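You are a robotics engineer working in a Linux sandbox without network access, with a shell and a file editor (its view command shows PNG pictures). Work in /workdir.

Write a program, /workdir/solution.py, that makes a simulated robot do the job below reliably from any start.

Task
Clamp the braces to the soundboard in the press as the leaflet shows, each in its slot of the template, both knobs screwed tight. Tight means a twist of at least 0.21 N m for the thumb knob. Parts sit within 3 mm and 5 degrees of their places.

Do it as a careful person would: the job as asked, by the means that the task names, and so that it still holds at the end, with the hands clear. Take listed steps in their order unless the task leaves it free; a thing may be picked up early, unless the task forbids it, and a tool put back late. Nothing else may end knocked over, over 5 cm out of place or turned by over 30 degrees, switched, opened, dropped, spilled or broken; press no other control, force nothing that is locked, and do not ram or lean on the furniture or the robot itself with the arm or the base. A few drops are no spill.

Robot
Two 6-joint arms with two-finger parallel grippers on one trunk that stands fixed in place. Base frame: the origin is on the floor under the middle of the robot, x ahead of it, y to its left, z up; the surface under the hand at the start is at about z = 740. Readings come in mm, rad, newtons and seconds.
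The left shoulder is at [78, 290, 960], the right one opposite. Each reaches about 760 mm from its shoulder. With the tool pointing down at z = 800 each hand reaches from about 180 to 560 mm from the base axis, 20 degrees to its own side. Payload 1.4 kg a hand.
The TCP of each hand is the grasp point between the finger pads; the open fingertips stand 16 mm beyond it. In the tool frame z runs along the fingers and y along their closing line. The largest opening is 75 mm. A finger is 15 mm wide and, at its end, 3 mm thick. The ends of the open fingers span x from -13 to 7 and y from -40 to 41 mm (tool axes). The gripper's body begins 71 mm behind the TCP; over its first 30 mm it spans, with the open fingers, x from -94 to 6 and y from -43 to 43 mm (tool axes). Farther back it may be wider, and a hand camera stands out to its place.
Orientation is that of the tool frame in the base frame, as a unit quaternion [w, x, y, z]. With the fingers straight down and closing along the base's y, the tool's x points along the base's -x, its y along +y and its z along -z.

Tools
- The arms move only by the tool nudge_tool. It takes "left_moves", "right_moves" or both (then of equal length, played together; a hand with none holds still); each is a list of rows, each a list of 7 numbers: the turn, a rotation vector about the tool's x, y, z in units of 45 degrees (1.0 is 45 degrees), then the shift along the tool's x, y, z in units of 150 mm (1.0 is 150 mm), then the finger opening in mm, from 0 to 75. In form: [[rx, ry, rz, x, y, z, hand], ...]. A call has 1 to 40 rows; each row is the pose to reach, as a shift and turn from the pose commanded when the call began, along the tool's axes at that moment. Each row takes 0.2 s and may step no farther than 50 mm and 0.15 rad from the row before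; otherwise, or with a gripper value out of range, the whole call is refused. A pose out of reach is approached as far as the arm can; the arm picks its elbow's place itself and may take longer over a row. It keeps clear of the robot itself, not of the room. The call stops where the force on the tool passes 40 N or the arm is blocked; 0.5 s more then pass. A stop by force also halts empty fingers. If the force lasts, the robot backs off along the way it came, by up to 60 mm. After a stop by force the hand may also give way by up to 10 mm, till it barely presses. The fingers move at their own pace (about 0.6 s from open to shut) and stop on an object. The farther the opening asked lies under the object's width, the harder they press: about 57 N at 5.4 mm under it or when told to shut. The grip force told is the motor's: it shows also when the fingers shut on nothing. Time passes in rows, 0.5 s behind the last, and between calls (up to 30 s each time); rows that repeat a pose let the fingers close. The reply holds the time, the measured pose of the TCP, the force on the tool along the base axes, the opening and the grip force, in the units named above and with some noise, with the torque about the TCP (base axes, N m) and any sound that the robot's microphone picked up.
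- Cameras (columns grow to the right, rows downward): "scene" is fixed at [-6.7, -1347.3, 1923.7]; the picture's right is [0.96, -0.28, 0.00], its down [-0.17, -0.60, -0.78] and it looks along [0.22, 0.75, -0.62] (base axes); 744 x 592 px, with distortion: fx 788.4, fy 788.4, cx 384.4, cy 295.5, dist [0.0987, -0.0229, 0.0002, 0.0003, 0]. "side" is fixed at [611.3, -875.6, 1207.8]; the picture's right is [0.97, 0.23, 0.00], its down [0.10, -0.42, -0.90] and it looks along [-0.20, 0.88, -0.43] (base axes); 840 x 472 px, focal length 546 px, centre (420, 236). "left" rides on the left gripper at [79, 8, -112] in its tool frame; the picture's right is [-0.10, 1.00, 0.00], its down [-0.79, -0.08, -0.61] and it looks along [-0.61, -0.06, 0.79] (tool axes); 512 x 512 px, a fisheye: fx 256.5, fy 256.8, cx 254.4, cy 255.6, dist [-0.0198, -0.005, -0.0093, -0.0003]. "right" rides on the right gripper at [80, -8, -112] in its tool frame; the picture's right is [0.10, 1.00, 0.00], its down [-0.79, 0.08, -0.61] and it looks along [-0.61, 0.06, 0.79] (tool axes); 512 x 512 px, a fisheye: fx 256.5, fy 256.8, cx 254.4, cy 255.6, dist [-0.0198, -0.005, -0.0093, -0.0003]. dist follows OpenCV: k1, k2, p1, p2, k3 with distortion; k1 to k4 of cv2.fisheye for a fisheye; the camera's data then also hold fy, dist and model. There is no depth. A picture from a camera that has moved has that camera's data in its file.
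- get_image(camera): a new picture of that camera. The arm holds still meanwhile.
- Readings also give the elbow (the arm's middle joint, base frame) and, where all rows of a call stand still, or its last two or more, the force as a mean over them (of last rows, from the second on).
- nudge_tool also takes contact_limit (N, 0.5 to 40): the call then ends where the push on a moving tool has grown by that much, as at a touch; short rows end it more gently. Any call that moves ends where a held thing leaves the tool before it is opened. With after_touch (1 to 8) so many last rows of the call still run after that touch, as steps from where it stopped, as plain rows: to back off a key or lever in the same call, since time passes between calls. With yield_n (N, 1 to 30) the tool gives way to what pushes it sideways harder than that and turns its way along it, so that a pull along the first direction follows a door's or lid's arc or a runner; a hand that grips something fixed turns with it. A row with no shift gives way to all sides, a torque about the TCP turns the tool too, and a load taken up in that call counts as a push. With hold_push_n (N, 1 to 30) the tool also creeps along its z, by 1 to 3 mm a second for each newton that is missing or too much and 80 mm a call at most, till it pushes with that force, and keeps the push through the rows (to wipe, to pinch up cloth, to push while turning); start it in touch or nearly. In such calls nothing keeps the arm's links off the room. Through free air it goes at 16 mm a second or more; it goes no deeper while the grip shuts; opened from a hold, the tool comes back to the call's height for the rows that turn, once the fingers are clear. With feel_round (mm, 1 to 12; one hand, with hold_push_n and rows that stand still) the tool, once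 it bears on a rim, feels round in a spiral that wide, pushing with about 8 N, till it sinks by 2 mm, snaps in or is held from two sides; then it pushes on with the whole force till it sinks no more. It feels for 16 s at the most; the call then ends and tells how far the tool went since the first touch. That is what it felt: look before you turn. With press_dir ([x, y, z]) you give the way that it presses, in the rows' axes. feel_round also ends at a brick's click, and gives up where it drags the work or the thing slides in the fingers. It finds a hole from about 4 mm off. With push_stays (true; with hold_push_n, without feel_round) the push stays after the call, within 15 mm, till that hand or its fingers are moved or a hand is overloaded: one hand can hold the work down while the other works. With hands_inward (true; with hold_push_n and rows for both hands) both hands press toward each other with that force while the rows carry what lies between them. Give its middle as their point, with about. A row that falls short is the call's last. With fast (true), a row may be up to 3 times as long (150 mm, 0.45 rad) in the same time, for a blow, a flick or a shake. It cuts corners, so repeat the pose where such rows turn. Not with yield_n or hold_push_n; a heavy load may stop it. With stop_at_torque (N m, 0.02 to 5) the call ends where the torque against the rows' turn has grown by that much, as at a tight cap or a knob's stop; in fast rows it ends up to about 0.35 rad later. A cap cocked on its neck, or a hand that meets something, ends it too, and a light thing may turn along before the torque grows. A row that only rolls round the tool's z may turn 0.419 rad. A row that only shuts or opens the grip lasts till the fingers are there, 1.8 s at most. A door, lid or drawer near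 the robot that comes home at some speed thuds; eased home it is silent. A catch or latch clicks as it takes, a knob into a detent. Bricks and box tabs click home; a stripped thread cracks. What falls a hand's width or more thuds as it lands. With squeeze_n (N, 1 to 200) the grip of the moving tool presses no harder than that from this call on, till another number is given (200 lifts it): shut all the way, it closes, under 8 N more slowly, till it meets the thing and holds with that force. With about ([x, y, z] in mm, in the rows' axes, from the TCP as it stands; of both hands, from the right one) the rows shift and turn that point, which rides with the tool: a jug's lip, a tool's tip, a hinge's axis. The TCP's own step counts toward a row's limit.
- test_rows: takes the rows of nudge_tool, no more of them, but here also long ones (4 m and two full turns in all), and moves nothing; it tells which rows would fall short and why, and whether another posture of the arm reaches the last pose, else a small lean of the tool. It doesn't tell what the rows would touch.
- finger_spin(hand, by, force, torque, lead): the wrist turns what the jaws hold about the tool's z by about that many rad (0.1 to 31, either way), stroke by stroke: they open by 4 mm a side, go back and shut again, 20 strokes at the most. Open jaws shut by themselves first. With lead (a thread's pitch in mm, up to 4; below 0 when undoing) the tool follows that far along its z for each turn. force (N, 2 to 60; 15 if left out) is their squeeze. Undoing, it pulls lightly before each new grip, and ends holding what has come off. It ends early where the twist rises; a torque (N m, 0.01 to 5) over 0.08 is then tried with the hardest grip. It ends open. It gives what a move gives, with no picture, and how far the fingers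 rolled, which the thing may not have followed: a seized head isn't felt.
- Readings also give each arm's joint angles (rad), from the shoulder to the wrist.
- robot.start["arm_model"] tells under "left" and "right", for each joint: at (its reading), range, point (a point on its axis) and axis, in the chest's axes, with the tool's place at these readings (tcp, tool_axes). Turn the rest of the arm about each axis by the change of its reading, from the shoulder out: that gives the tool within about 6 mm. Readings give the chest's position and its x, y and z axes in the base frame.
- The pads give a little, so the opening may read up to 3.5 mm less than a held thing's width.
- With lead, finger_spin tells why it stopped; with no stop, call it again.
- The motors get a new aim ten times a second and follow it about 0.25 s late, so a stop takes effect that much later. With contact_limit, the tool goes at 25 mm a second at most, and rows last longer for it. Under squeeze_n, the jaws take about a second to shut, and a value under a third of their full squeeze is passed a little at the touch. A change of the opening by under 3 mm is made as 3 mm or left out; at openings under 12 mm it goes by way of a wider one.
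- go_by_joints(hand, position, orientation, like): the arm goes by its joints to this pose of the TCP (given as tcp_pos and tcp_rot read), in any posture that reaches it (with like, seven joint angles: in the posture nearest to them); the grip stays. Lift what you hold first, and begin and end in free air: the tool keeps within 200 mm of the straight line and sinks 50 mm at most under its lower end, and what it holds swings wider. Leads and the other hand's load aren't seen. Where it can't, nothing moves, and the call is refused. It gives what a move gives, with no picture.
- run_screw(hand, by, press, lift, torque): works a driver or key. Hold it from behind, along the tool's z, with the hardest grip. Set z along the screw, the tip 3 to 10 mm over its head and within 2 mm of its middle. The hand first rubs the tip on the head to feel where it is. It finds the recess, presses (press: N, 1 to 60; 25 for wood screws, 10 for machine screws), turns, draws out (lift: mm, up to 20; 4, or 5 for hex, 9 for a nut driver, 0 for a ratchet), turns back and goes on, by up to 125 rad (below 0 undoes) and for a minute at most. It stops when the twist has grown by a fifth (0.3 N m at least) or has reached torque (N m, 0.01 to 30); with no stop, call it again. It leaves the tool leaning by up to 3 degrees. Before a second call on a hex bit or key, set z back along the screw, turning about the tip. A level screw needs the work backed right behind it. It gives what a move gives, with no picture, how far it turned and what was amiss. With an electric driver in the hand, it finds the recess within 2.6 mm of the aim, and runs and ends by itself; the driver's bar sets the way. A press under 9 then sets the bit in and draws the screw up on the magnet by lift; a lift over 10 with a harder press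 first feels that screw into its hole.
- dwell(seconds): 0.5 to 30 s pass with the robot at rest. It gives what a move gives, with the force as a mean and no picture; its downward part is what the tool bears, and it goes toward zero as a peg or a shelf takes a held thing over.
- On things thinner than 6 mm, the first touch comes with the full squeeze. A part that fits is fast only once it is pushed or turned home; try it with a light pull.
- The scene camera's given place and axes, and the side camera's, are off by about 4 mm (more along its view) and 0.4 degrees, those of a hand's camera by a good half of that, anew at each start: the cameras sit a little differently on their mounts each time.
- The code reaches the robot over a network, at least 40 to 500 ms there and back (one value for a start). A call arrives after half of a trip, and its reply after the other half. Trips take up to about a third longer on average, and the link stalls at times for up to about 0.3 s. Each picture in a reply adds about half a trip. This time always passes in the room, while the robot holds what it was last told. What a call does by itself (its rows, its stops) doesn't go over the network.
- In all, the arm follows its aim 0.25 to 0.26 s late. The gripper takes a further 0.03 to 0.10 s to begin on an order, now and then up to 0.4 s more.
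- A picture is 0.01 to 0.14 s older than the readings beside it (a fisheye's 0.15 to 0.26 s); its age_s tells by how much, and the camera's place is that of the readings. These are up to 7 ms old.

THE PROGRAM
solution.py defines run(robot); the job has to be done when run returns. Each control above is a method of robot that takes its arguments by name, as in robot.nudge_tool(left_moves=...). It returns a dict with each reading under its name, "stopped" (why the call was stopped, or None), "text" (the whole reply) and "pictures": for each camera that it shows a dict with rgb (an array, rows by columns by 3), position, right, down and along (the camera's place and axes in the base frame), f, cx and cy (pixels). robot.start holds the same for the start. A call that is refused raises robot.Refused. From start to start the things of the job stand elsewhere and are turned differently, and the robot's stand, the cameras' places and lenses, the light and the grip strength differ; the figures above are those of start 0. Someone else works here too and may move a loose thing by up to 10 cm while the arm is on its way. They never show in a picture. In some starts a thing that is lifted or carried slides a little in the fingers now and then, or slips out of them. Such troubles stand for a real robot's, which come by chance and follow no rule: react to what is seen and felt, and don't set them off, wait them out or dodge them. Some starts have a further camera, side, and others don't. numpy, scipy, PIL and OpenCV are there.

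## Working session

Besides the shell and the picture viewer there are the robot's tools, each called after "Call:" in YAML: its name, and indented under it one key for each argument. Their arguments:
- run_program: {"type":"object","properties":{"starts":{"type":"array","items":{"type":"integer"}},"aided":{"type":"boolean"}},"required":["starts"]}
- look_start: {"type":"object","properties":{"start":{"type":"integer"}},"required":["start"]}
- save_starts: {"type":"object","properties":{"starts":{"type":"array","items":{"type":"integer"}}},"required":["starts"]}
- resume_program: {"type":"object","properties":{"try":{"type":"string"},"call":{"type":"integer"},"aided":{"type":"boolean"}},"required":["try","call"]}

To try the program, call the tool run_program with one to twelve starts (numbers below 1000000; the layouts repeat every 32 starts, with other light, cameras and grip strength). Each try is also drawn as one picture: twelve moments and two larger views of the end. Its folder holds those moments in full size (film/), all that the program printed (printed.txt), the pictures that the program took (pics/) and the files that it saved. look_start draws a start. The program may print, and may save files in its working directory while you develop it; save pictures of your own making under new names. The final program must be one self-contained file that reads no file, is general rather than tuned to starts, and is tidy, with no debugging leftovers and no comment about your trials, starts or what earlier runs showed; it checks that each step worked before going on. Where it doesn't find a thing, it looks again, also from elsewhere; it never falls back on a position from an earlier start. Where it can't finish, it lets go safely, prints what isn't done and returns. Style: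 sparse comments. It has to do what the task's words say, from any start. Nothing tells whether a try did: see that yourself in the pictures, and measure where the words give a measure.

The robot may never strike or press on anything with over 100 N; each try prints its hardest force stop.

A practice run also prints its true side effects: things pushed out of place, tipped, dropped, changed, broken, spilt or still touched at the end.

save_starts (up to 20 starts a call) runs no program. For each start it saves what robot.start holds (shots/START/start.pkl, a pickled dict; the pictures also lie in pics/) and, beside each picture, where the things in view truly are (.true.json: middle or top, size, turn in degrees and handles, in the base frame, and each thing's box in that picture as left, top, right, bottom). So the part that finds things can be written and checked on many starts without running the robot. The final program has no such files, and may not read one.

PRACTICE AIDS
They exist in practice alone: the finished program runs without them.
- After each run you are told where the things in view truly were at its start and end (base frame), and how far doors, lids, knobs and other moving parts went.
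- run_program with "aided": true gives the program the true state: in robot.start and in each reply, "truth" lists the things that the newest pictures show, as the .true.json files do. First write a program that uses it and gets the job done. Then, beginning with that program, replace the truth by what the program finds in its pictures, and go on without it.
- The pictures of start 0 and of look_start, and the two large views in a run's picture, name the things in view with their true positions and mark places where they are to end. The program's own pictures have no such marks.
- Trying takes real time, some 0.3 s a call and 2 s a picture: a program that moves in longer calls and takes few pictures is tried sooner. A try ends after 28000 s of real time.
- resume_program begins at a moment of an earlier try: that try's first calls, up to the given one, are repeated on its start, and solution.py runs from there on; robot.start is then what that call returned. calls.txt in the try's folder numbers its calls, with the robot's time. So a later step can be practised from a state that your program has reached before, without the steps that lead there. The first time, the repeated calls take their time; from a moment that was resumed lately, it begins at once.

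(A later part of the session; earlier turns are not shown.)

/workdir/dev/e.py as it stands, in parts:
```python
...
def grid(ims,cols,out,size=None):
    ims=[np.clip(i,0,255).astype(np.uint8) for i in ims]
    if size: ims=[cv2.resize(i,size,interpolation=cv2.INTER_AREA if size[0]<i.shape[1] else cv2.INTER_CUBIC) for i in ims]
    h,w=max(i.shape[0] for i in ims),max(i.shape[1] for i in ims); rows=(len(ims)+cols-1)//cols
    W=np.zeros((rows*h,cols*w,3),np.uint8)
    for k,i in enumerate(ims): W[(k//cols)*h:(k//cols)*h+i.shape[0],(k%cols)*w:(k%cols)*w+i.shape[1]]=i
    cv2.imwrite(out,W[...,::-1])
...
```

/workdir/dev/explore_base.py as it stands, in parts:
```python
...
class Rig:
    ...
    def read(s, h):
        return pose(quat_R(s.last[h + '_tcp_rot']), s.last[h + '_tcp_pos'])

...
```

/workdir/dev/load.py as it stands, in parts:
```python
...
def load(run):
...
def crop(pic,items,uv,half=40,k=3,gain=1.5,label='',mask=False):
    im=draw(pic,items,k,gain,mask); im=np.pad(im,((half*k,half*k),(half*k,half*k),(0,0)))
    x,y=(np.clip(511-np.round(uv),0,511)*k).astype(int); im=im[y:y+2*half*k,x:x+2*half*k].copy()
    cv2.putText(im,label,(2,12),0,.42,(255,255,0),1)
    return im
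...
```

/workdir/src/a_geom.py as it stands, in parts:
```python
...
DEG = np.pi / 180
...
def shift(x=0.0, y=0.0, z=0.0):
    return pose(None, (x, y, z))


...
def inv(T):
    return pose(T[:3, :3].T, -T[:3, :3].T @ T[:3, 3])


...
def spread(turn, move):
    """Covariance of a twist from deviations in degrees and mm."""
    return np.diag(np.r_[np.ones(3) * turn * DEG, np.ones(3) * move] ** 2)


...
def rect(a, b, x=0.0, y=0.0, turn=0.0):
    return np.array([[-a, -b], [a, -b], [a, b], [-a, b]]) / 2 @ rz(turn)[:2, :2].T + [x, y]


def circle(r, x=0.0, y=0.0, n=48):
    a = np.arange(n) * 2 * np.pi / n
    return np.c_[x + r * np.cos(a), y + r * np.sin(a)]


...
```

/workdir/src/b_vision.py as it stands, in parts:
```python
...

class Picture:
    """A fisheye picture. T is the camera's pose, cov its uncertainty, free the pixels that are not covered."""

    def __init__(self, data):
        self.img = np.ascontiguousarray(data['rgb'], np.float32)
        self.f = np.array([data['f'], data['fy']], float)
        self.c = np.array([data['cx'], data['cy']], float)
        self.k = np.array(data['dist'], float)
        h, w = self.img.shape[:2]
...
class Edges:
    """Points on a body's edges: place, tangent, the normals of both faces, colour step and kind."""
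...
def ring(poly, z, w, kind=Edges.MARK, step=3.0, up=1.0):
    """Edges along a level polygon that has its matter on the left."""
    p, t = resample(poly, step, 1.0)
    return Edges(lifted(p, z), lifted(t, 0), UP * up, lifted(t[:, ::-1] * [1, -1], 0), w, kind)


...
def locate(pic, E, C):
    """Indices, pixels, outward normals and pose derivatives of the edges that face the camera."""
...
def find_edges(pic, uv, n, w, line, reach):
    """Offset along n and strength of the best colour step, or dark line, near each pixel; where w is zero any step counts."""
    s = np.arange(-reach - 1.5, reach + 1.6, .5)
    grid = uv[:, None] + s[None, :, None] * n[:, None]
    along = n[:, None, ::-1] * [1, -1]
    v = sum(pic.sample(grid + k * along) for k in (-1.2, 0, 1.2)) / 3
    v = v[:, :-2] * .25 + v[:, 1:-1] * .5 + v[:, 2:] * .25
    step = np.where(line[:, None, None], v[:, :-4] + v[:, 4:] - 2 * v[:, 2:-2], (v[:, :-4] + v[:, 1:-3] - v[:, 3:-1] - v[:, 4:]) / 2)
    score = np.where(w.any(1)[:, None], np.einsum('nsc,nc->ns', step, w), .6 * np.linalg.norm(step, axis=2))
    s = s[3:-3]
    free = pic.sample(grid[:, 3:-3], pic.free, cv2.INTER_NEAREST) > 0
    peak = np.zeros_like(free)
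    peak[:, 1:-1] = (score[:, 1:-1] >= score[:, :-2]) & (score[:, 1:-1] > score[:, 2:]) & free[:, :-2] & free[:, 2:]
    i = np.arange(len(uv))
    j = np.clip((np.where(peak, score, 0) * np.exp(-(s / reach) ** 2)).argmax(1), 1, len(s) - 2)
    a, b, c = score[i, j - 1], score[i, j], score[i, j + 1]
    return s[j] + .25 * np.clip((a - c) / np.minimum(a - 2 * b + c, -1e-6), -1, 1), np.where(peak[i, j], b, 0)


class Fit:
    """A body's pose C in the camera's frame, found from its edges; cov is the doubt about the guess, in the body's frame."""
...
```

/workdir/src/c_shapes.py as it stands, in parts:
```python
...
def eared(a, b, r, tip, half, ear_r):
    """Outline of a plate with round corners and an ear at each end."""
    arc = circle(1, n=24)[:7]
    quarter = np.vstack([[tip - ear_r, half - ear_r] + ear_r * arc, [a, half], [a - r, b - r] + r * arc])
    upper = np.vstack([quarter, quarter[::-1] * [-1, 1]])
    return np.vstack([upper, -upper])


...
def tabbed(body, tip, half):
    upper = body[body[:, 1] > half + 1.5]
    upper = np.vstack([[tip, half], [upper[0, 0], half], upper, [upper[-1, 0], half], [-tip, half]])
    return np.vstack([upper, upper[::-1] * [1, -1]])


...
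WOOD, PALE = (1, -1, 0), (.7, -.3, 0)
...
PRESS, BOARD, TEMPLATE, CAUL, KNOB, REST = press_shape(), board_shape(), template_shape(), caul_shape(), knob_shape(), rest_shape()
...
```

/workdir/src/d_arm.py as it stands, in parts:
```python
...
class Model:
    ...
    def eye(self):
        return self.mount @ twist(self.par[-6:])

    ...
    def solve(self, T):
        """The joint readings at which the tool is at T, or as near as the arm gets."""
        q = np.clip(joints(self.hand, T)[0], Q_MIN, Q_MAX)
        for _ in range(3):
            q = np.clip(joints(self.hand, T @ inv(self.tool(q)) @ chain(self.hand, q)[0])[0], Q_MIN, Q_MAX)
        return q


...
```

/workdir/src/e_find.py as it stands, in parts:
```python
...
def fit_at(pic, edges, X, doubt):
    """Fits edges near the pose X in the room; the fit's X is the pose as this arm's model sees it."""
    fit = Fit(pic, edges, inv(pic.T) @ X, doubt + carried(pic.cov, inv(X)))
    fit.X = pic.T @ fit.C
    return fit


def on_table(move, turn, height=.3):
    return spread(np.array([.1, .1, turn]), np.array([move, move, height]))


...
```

View /workdir/v1.png

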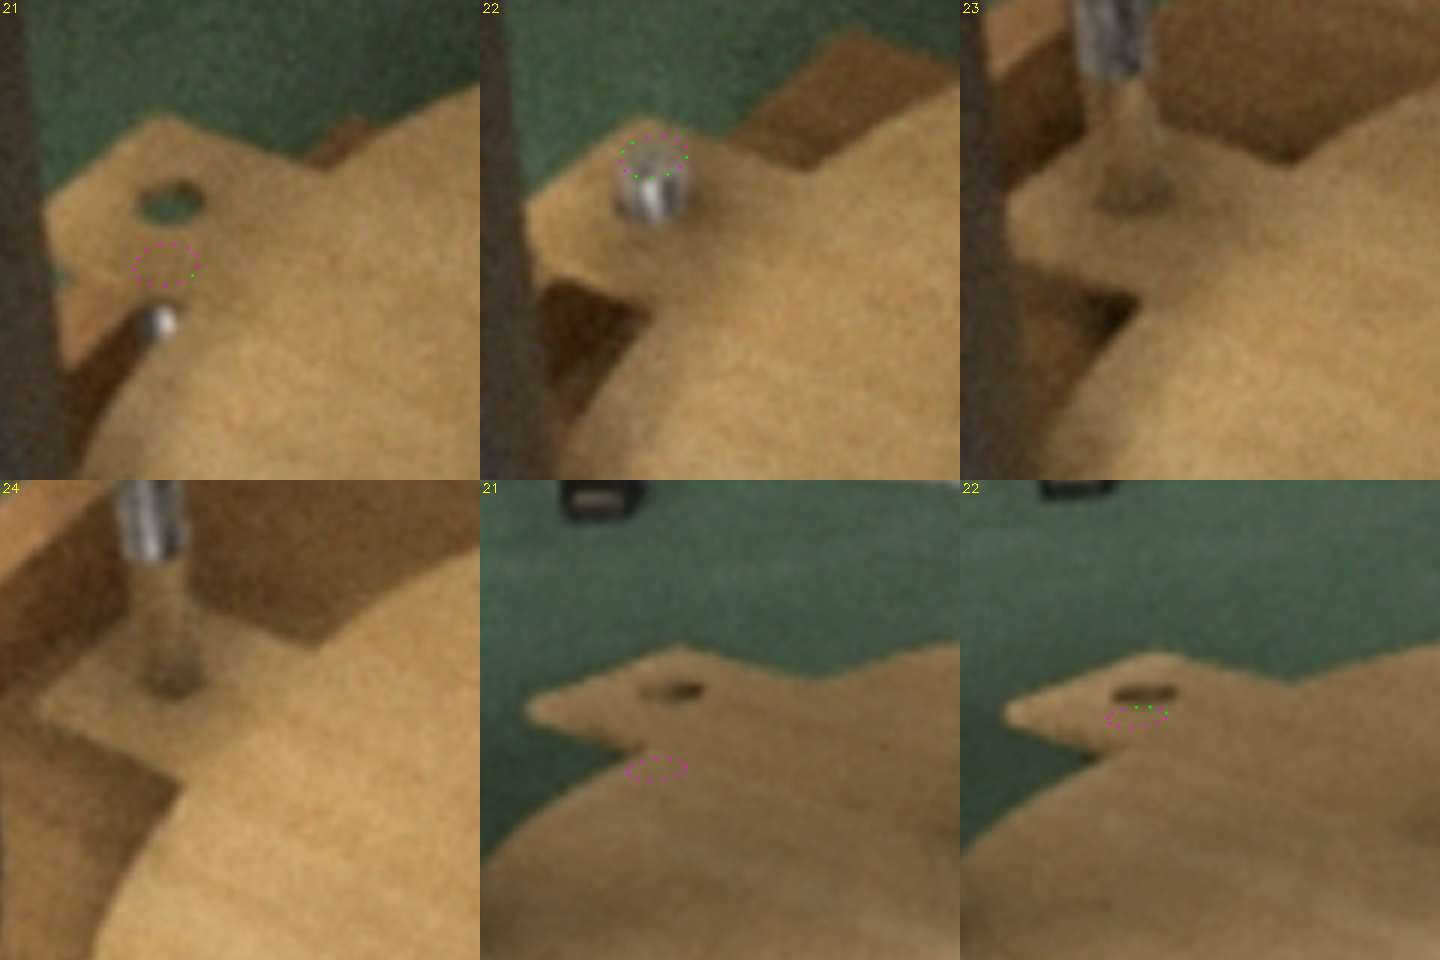

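```bash
cd /workdir && cat > t1.py <<'EOF'
exec(open('dev/load.py').read())
R,get=load('008_start5'); R0,get0=load('008_start0')
ims=[crop(get(26),[],np.array([511-350,511-345]),75,5,1.3,'26'),crop(get(25),[],np.array([511-335,511-385]),75,5,1.5,'25')]
grid(ims,2,'v1.png')
EOF
python3 t1.py
```

```text
(no output)
```

View /workdir/v1.png

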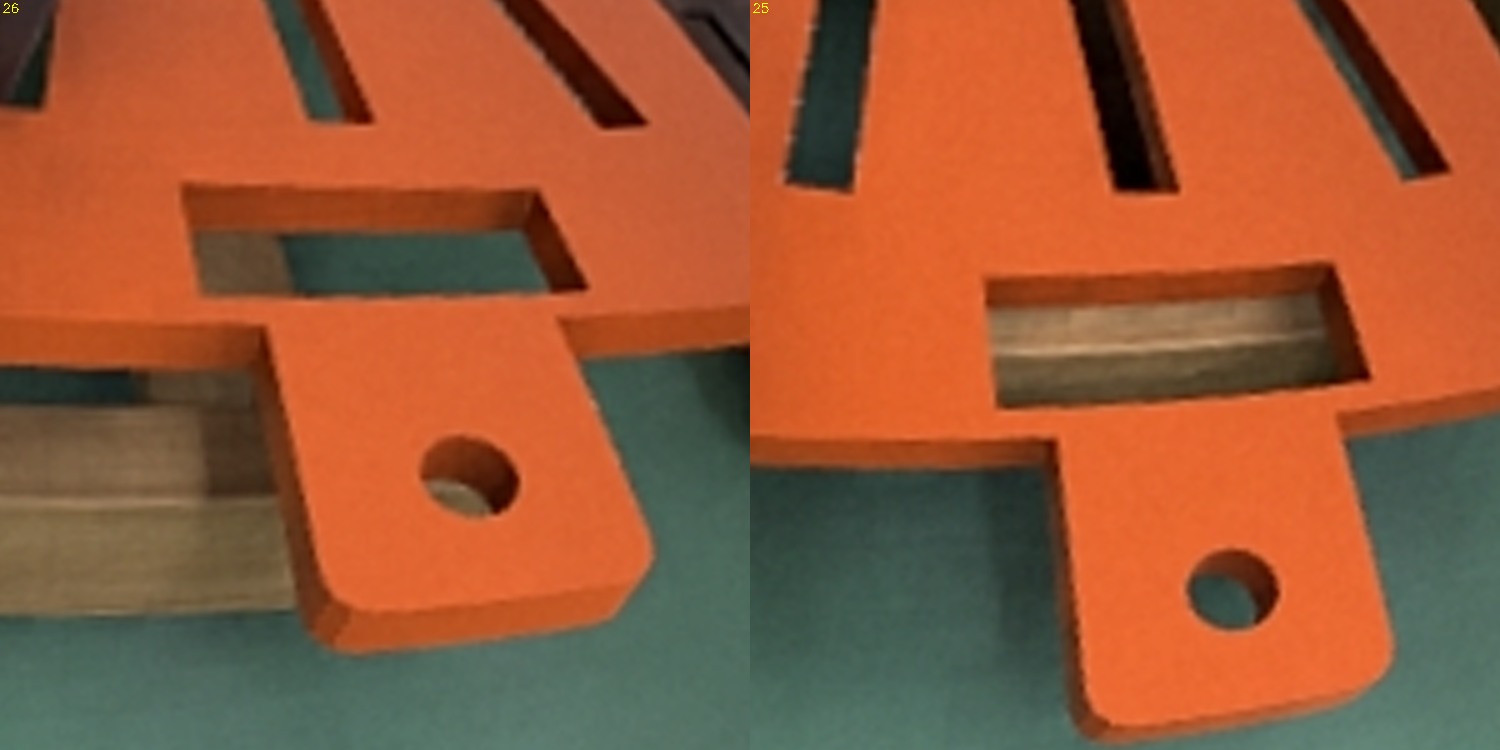

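```bash
cd /workdir && cat > dev/pfit.py <<'EOF'
exec(open('/workdir/dev/load.py').read())
def pfit(make,par,views,fixed=(),rounds=4,prior=2.0,quiet=False):
    """views: list of [pic, C]; make(dict) -> Edges"""
    keys=[k for k in par if k not in fixed]; par=dict(par); p0=np.array([par[k] for k in keys])
    for it in range(rounds):
        E=make(par); D=[]
        for k in keys:
            for e in (.003,-.003,.0003):
                E2=make({**par,k:par[k]+e})
                if len(E2.P)==len(E.P): break
            D.append((E2.P-E.P)/e)
        D=np.array(D); H=np.eye(len(keys))/prior**2; g=-H@(np.array([par[k] for k in keys])-p0); rs=[]; sh=[]
        for v in views:
            pic=v[0]; f=Fit(pic,E,v[1],spread(.5,.7),3); v[1]=f.C; sh.append(f.share)
            idx,uv,n,J=locate(pic,E,f.C); off,st=find_edges(pic,uv,n,E.w[idx],E.kind[idx]==2,2.5)
            w=(st>4)/(1+(off/.6)**2)**2/.5**2; A=np.einsum('knj,nj->nk',D[:,idx],J[:,3:])
            Hc=np.linalg.inv((J.T*w)@J+np.linalg.inv(spread(5,10))); B=(A.T*w)@J
            H+=(A.T*w)@A-B@Hc@B.T; g+=(A.T*w)@off-B@Hc@((J.T*w)@off); rs+=list(off[(st>4)&(abs(off)<1.5)])
        x=np.linalg.solve(H,g); sd=np.sqrt(np.diag(np.linalg.inv(H)))
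        for k,d in zip(keys,x): par[k]+=d
    print('rms',np.std(rs).round(3),'shares',np.round(sh,2))
    print(' '.join(f'{k}={par[k]:.2f}({s:.2f})' for k,s in zip(keys,sd)))
    return par
EOF
cat > t1.py <<'EOF'
exec(open('dev/pfit.py').read())
W=(1,-.7,-.2)
def make(p):
    outline=eared(p['a'],p['b'],p['r'],p['tip'],p['half'],p['er'])
    holes=[circle(p['hr'],p['hx']),circle(p['sr'],p['stud']),circle(p['sr'],-p['stud'])]
    holes+=[rect(p['cl'],p['cw'],p[x],0,90*DEG) for x in ('c1','c2')]+[rect(p['tl'],p['tw'],p['tx'],0,90*DEG),rect(p['fl'],p['fw'],p['fx'])]
    holes+=[rect(p['fl'],p['fw'],p['fx2'],s*p['fy'],-s*p['fa']*DEG) for s in (1,-1)]
    E=ring(outline,7,W,step=2.5)+ring(outline,p['z0'],W,Edges.OUTLINE,4,-1)
    for h in holes: E+=ring(h[::-1],7,W,step=2)
    return E
par=dict(a=112,b=60,r=12.8,tip=144,half=15.2,er=5.5,hr=23,hx=46,sr=4.2,stud=131,cl=89,cw=10,c1=88,c2=10,tl=41,tw=17,tx=-100,fl=69,fw=8,fx=-45,fx2=-45,fy=34,fa=7,z0=.5)
V=[]
for run in ('008_start5','008_start0'):
    R,get=load(run)
    for i in (12,25): pic=get(i); V.append([pic,max(pic.meta['fits'],key=lambda f:f['good'])['C']])
    pic=get(26); f=Fit(pic,make(par),pic.meta['fits'][0]['guess']@shift(22,-1,-2),spread(1.5,2)); V.append([pic,f.C])
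for s in (0,5,8,11,12,16,20,22,24,25,26,29):
    R,get=load(f'007_start{s}')
    for i in (12,13,16):
        pic=get(i); f=fit_at(pic,make(par),R['template'],on_table(1,.5,1))
        if f.good>250 and f.share>.8: V.append([pic,f.C])
par=pfit(make,par,V,fixed=('stud',))
par=pfit(make,par,V[1:3]+V[4:6],fixed=('stud',),prior=.5)
grid([crop(V[2][0],[(make(par),V[2][1])],np.array([511-350,511-315]),110,3,1.3),crop(V[4][0],[(make(par),V[4][1])],np.array([511-330,511-330]),110,3,1.3)],2,'v1.png')
EOF
python3 t1.py
```

```text
Traceback (most recent call last):
  File "/workdir/t1.py", line 22, in <module>
    par=pfit(make,par,V,fixed=('stud',))
  File "<string>", line 11, in pfit
ValueError: operands could not be broadcast together with shapes (1061,3) (1055,3) 
```

View /workdir/v1.png

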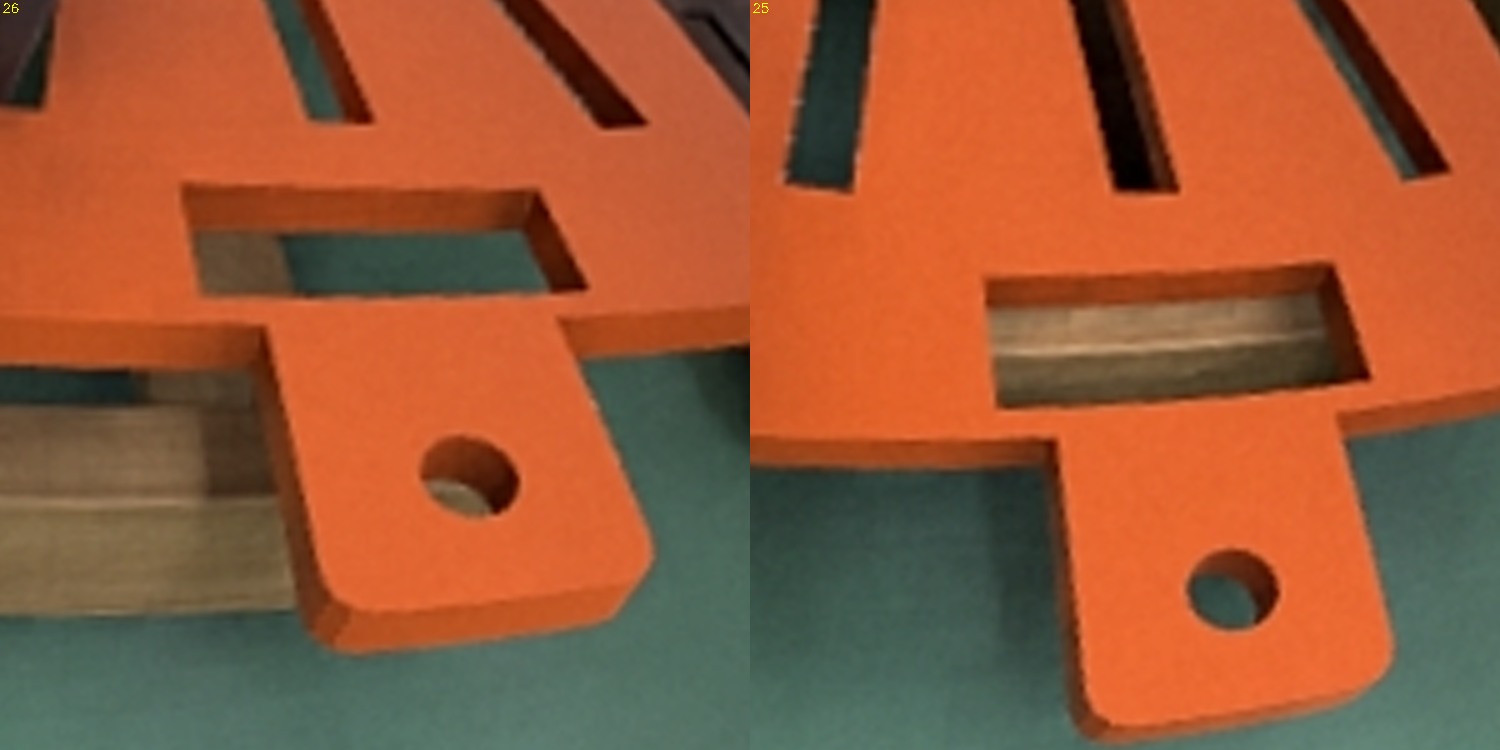

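```bash
cd /workdir && sed -i 's/keys=\[k for k in par if k not in fixed\]; par=dict(par);/keys=[k for k in par if k not in fixed]; par={k:v+(k in keys)*np.random.uniform(-.02,.02) for k,v in par.items()};/' dev/pfit.py && python3 t1.py
```

```text
rms 0.283 shares [0.98 0.96 0.96 0.99 0.97 0.97 0.99 0.94 0.99 0.97 0.98 0.97 0.97 0.95 0.8  0.96 0.95 1.   0.97 0.97 0.89 1.   0.94 0.97 0.95 0.99 0.95 0.99 0.95 0.95]
a=112.50(0.04) b=60.33(0.03) r=13.15(0.08) tip=144.44(0.06) half=15.24(0.02) er=5.48(0.13) hr=22.31(0.02) hx=45.73(0.05) sr=3.94(0.03) cl=88.53(0.09) cw=8.20(0.03) c1=87.37(0.05) c2=9.48(0.04) tl=40.83(0.06) tw=16.61(0.04) tx=-100.11(0.04) fl=67.96(0.07) fw=7.28(0.02) fx=-45.25(0.06) fx2=-45.44(0.05) fy=33.98(0.02) fa=7.01(0.03) z0=1.18(0.06)
rms 0.164 shares [0.98 0.99 0.97 0.98]
a=112.10(0.06) b=60.16(0.08) r=12.66(0.14) tip=144.05(0.07) half=15.08(0.04) er=4.53(0.17) hr=22.48(0.11) hx=45.65(0.23) sr=4.40(0.04) cl=89.39(0.18) cw=9.75(0.13) c1=87.46(0.25) c2=9.79(0.15) tl=41.21(0.10) tw=16.95(0.06) tx=-99.98(0.07) fl=68.61(0.20) fw=7.82(0.04) fx=-45.05(0.15) fx2=-45.23(0.15) fy=33.92(0.06) fa=7.03(0.08) z0=0.96(0.06)
```

```bash
cd /workdir && python3 - <<'EOF'
s=open('src/b_vision.py').read()
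s=s.replace("""    v = v[:, :-2] * .25 + v[:, 1:-1] * .5 + v[:, 2:] * .25
""","""    if reach < 4:
        level = v.mean(1, keepdims=True) + 5
        v = level * (v / level) ** GAMMA / GAMMA
    v = v[:, :-2] * .25 + v[:, 1:-1] * .5 + v[:, 2:] * .25
""")
s=s.replace("class Picture:","GAMMA = 2.2\n\n\nclass Picture:")
open('src/b_vision.py','w').write(s)
s=open('t1.py').read()
a=s.index("par=pfit(make,par,V,")
s=s[:a]+'''import dev.plot
for GAMMA in (1.0,1.6,2.2):
    print(GAMMA)
    p=pfit(make,par,V[6:]+[V[0],V[3]],fixed=('stud',))
    p=pfit(make,par,V[1:3]+V[4:6],fixed=('stud',))
'''
open('t1.py','w').write(s)
EOF
python3 t1.py | sed 's/shares.*//; s/([0-9.]*)//g'
```

```text
1.0
rms 0.239 
 0.97 0.84 0.99 1.  ]
a=112.55 b=60.38 r=13.23 tip=144.53 half=15.36 er=5.88 hr=22.39 hx=45.86 sr=3.85 cl=88.44 cw=8.09 c1=87.41 c2=9.49 tl=40.67 tw=16.50 tx=-100.06 fl=67.89 fw=7.16 fx=-45.20 fx2=-45.38 fy=33.99 fa=7.02 z0=5.99
rms 0.16 
a=112.05 b=60.30 r=12.59 tip=144.06 half=15.12 er=4.40 hr=22.51 hx=45.95 sr=4.41 cl=89.67 cw=9.90 c1=87.78 c2=10.07 tl=41.34 tw=17.00 tx=-99.91 fl=69.11 fw=7.85 fx=-44.78 fx2=-44.90 fy=33.98 fa=7.05 z0=0.94
1.6
rms 0.18 
 0.99 0.91 0.99 1.  ]
a=112.13 b=59.97 r=12.69 tip=144.14 half=14.99 er=5.42 hr=22.78 hx=45.85 sr=4.25 cl=89.15 cw=9.58 c1=87.74 c2=9.71 tl=41.36 tw=17.08 tx=-100.16 fl=68.84 fw=8.16 fx=-45.08 fx2=-45.20 fy=33.99 fa=7.01 z0=5.98
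rms 0.141 
a=111.97 b=59.94 r=12.25 tip=143.99 half=14.98 er=4.32 hr=22.77 hx=45.91 sr=4.52 cl=89.50 cw=9.95 c1=88.24 c2=10.20 tl=41.43 tw=17.23 tx=-99.97 fl=69.55 fw=8.26 fx=-44.84 fx2=-44.90 fy=33.93 fa=6.96 z0=1.07
2.2
rms 0.163 
 0.99 0.91 0.99 1.  ]
a=111.83 b=59.69 r=12.36 tip=143.84 half=14.72 er=5.13 hr=23.05 hx=45.85 sr=4.54 cl=89.59 cw=10.39 c1=87.86 c2=9.80 tl=41.86 tw=17.50 tx=-100.20 fl=69.42 fw=8.78 fx=-45.05 fx2=-45.14 fy=33.99 fa=7.00 z0=6.11
rms 0.173 
a=111.92 b=59.73 r=12.05 tip=143.94 half=14.88 er=4.29 hr=23.03 hx=46.03 sr=4.61 cl=89.54 cw=10.23 c1=88.68 c2=10.36 tl=41.57 tw=17.44 tx=-100.00 fl=69.76 fw=8.59 fx=-44.86 fx2=-44.92 fy=33.93 fa=6.91 z0=1.18
```

```bash
cd /workdir && sed -i 's/^GAMMA = 2.2/GAMMA = 1.75/' src/b_vision.py && cat > t1.py <<'EOF'
exec(open('dev/pfit.py').read())
R0=[118.1, 118.8, 119.4, 118.8, 114.2, 102.8, 85.3, 67.8, 59.8, 56.1, 55.1, 56.1, 59.5, 66.1, 75.0, 86.4, 97.8,107.8, 115.5, 120.8, 122.9, 122.3, 120.6, 119.2, 118.5]
def git(p):
    radii=np.array([p[f'r{i}'] for i in range(25)]); radii = np.r_[radii, radii[-2::-1]]
    return CubicSpline(np.linspace(0, 240, len(radii)), radii, bc_type='periodic')(np.arange(240))[:, None] * circle(1, n=240)
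def board(p):
    o=tabbed(git(p),p['tip'],p['half']); W=(.7,-.3,0)
    E=ring(o,2,W)+ring(circle(p['hr'],p['hx'])[::-1],2,(.4,.2,0),step=2.5)
    for s in (1,-1): E+=ring(circle(p['sr'],s*131)[::-1],2,(.5,0,0),step=1.5)
    return E
def press(p):
    o=rect(p['a'],p['b'],p['ox'])
    return ring(o,0,WOOD,Edges.OUTLINE,4)+ring(o,p['z0'],WOOD,Edges.OUTLINE,4,-1)+ring(circle(p['hr'],46),0,(-.4,-.2,0))+ring(git(p),0,(.4,.3,0),Edges.LINE)
rad={f'r{i}':r for i,r in enumerate(R0)}
VB=[];VP=[]
for run in ('008_start5','008_start0'):
    R,get=load(run)
    for i in (13,14,15,16,17,18,21,23): pic=get(i); VB.append([pic,max(pic.meta['fits'][:1 if i>13 else 9],key=lambda f:f['good'])['C']])
    for i in range(12): pic=get(i); VP.append([pic,max(pic.meta['fits'],key=lambda f:f['good'])['C']])
for s in (8,11,12,16,20,22,24):
    R,get=load(f'007_start{s}')
    for i in (17,18):
        pic=get(i); f=fit_at(pic,BOARD.edges,R['soundboard'],on_table(1,.5,1))
        if f.good>150 and f.share>.8: VB.append([pic,f.C])
    for i in (2,3,4,8,9,10): pic=get(i); VP.append([pic,max(pic.meta['fits'],key=lambda f:f['good'])['C']])
p=pfit(board,dict(rad,tip=144,half=14,hr=23,hx=46,sr=4.5),VB,prior=1)
p=pfit(press,dict(rad,a=328,b=184,ox=0,z0=-20.6,hr=23),VP,fixed=('a',),prior=1)
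EOF
python3 t1.py | sed 's/([0-9.]*)//g'
```

```text
rms 0.175 shares [1.   0.99 1.   0.99 0.95 0.69 0.67 0.72 1.   1.   0.94 0.97 0.97 0.74 0.74 0.87 1.   1.   1.   1.   1.   1.   1.   1.   1.   1.   1.   1.   1.   1.  ]
r0=118.07 r1=118.76 r2=119.29 r3=118.69 r4=113.92 r5=102.68 r6=84.82 r7=67.47 r8=59.59 r9=55.91 r10=54.97 r11=56.07 r12=59.63 r13=66.16 r14=75.11 r15=86.40 r16=97.70 r17=107.48 r18=115.44 r19=120.66 r20=122.72 r21=122.24 r22=120.53 r23=119.15 r24=118.64 tip=144.05 half=14.08 hr=22.93 hx=46.28 sr=4.23
rms 0.26 shares [0.92 0.97 0.96 0.94 0.94 0.95 0.92 0.89 0.92 0.98 0.96 0.95 0.95 0.98 0.97 0.95 0.92 0.95 0.91 0.96 0.94 0.98 0.97 0.96 0.96 0.91 0.9  0.95 0.89 0.96 0.95 0.95 0.94
 0.93 0.97 0.95 0.96 0.98 0.95 0.87 0.96 0.95 0.96 0.96 0.93 0.93 0.96 0.95 0.96 0.97 0.93 0.93 0.95 0.95 0.97 0.96 0.95 0.93 0.98 0.97 0.95 0.91 0.94 0.93 0.95 0.95]
r0=118.40 r1=119.06 r2=119.71 r3=119.10 r4=114.58 r5=103.22 r6=85.74 r7=68.29 r8=60.13 r9=56.33 r10=55.32 r11=56.19 r12=59.57 r13=66.28 r14=75.15 r15=86.72 r16=98.15 r17=108.21 r18=116.06 r19=121.42 r20=123.51 r21=122.82 r22=121.13 r23=119.69 r24=119.08 b=182.77 ox=-0.06 z0=-22.75 hr=23.31
```

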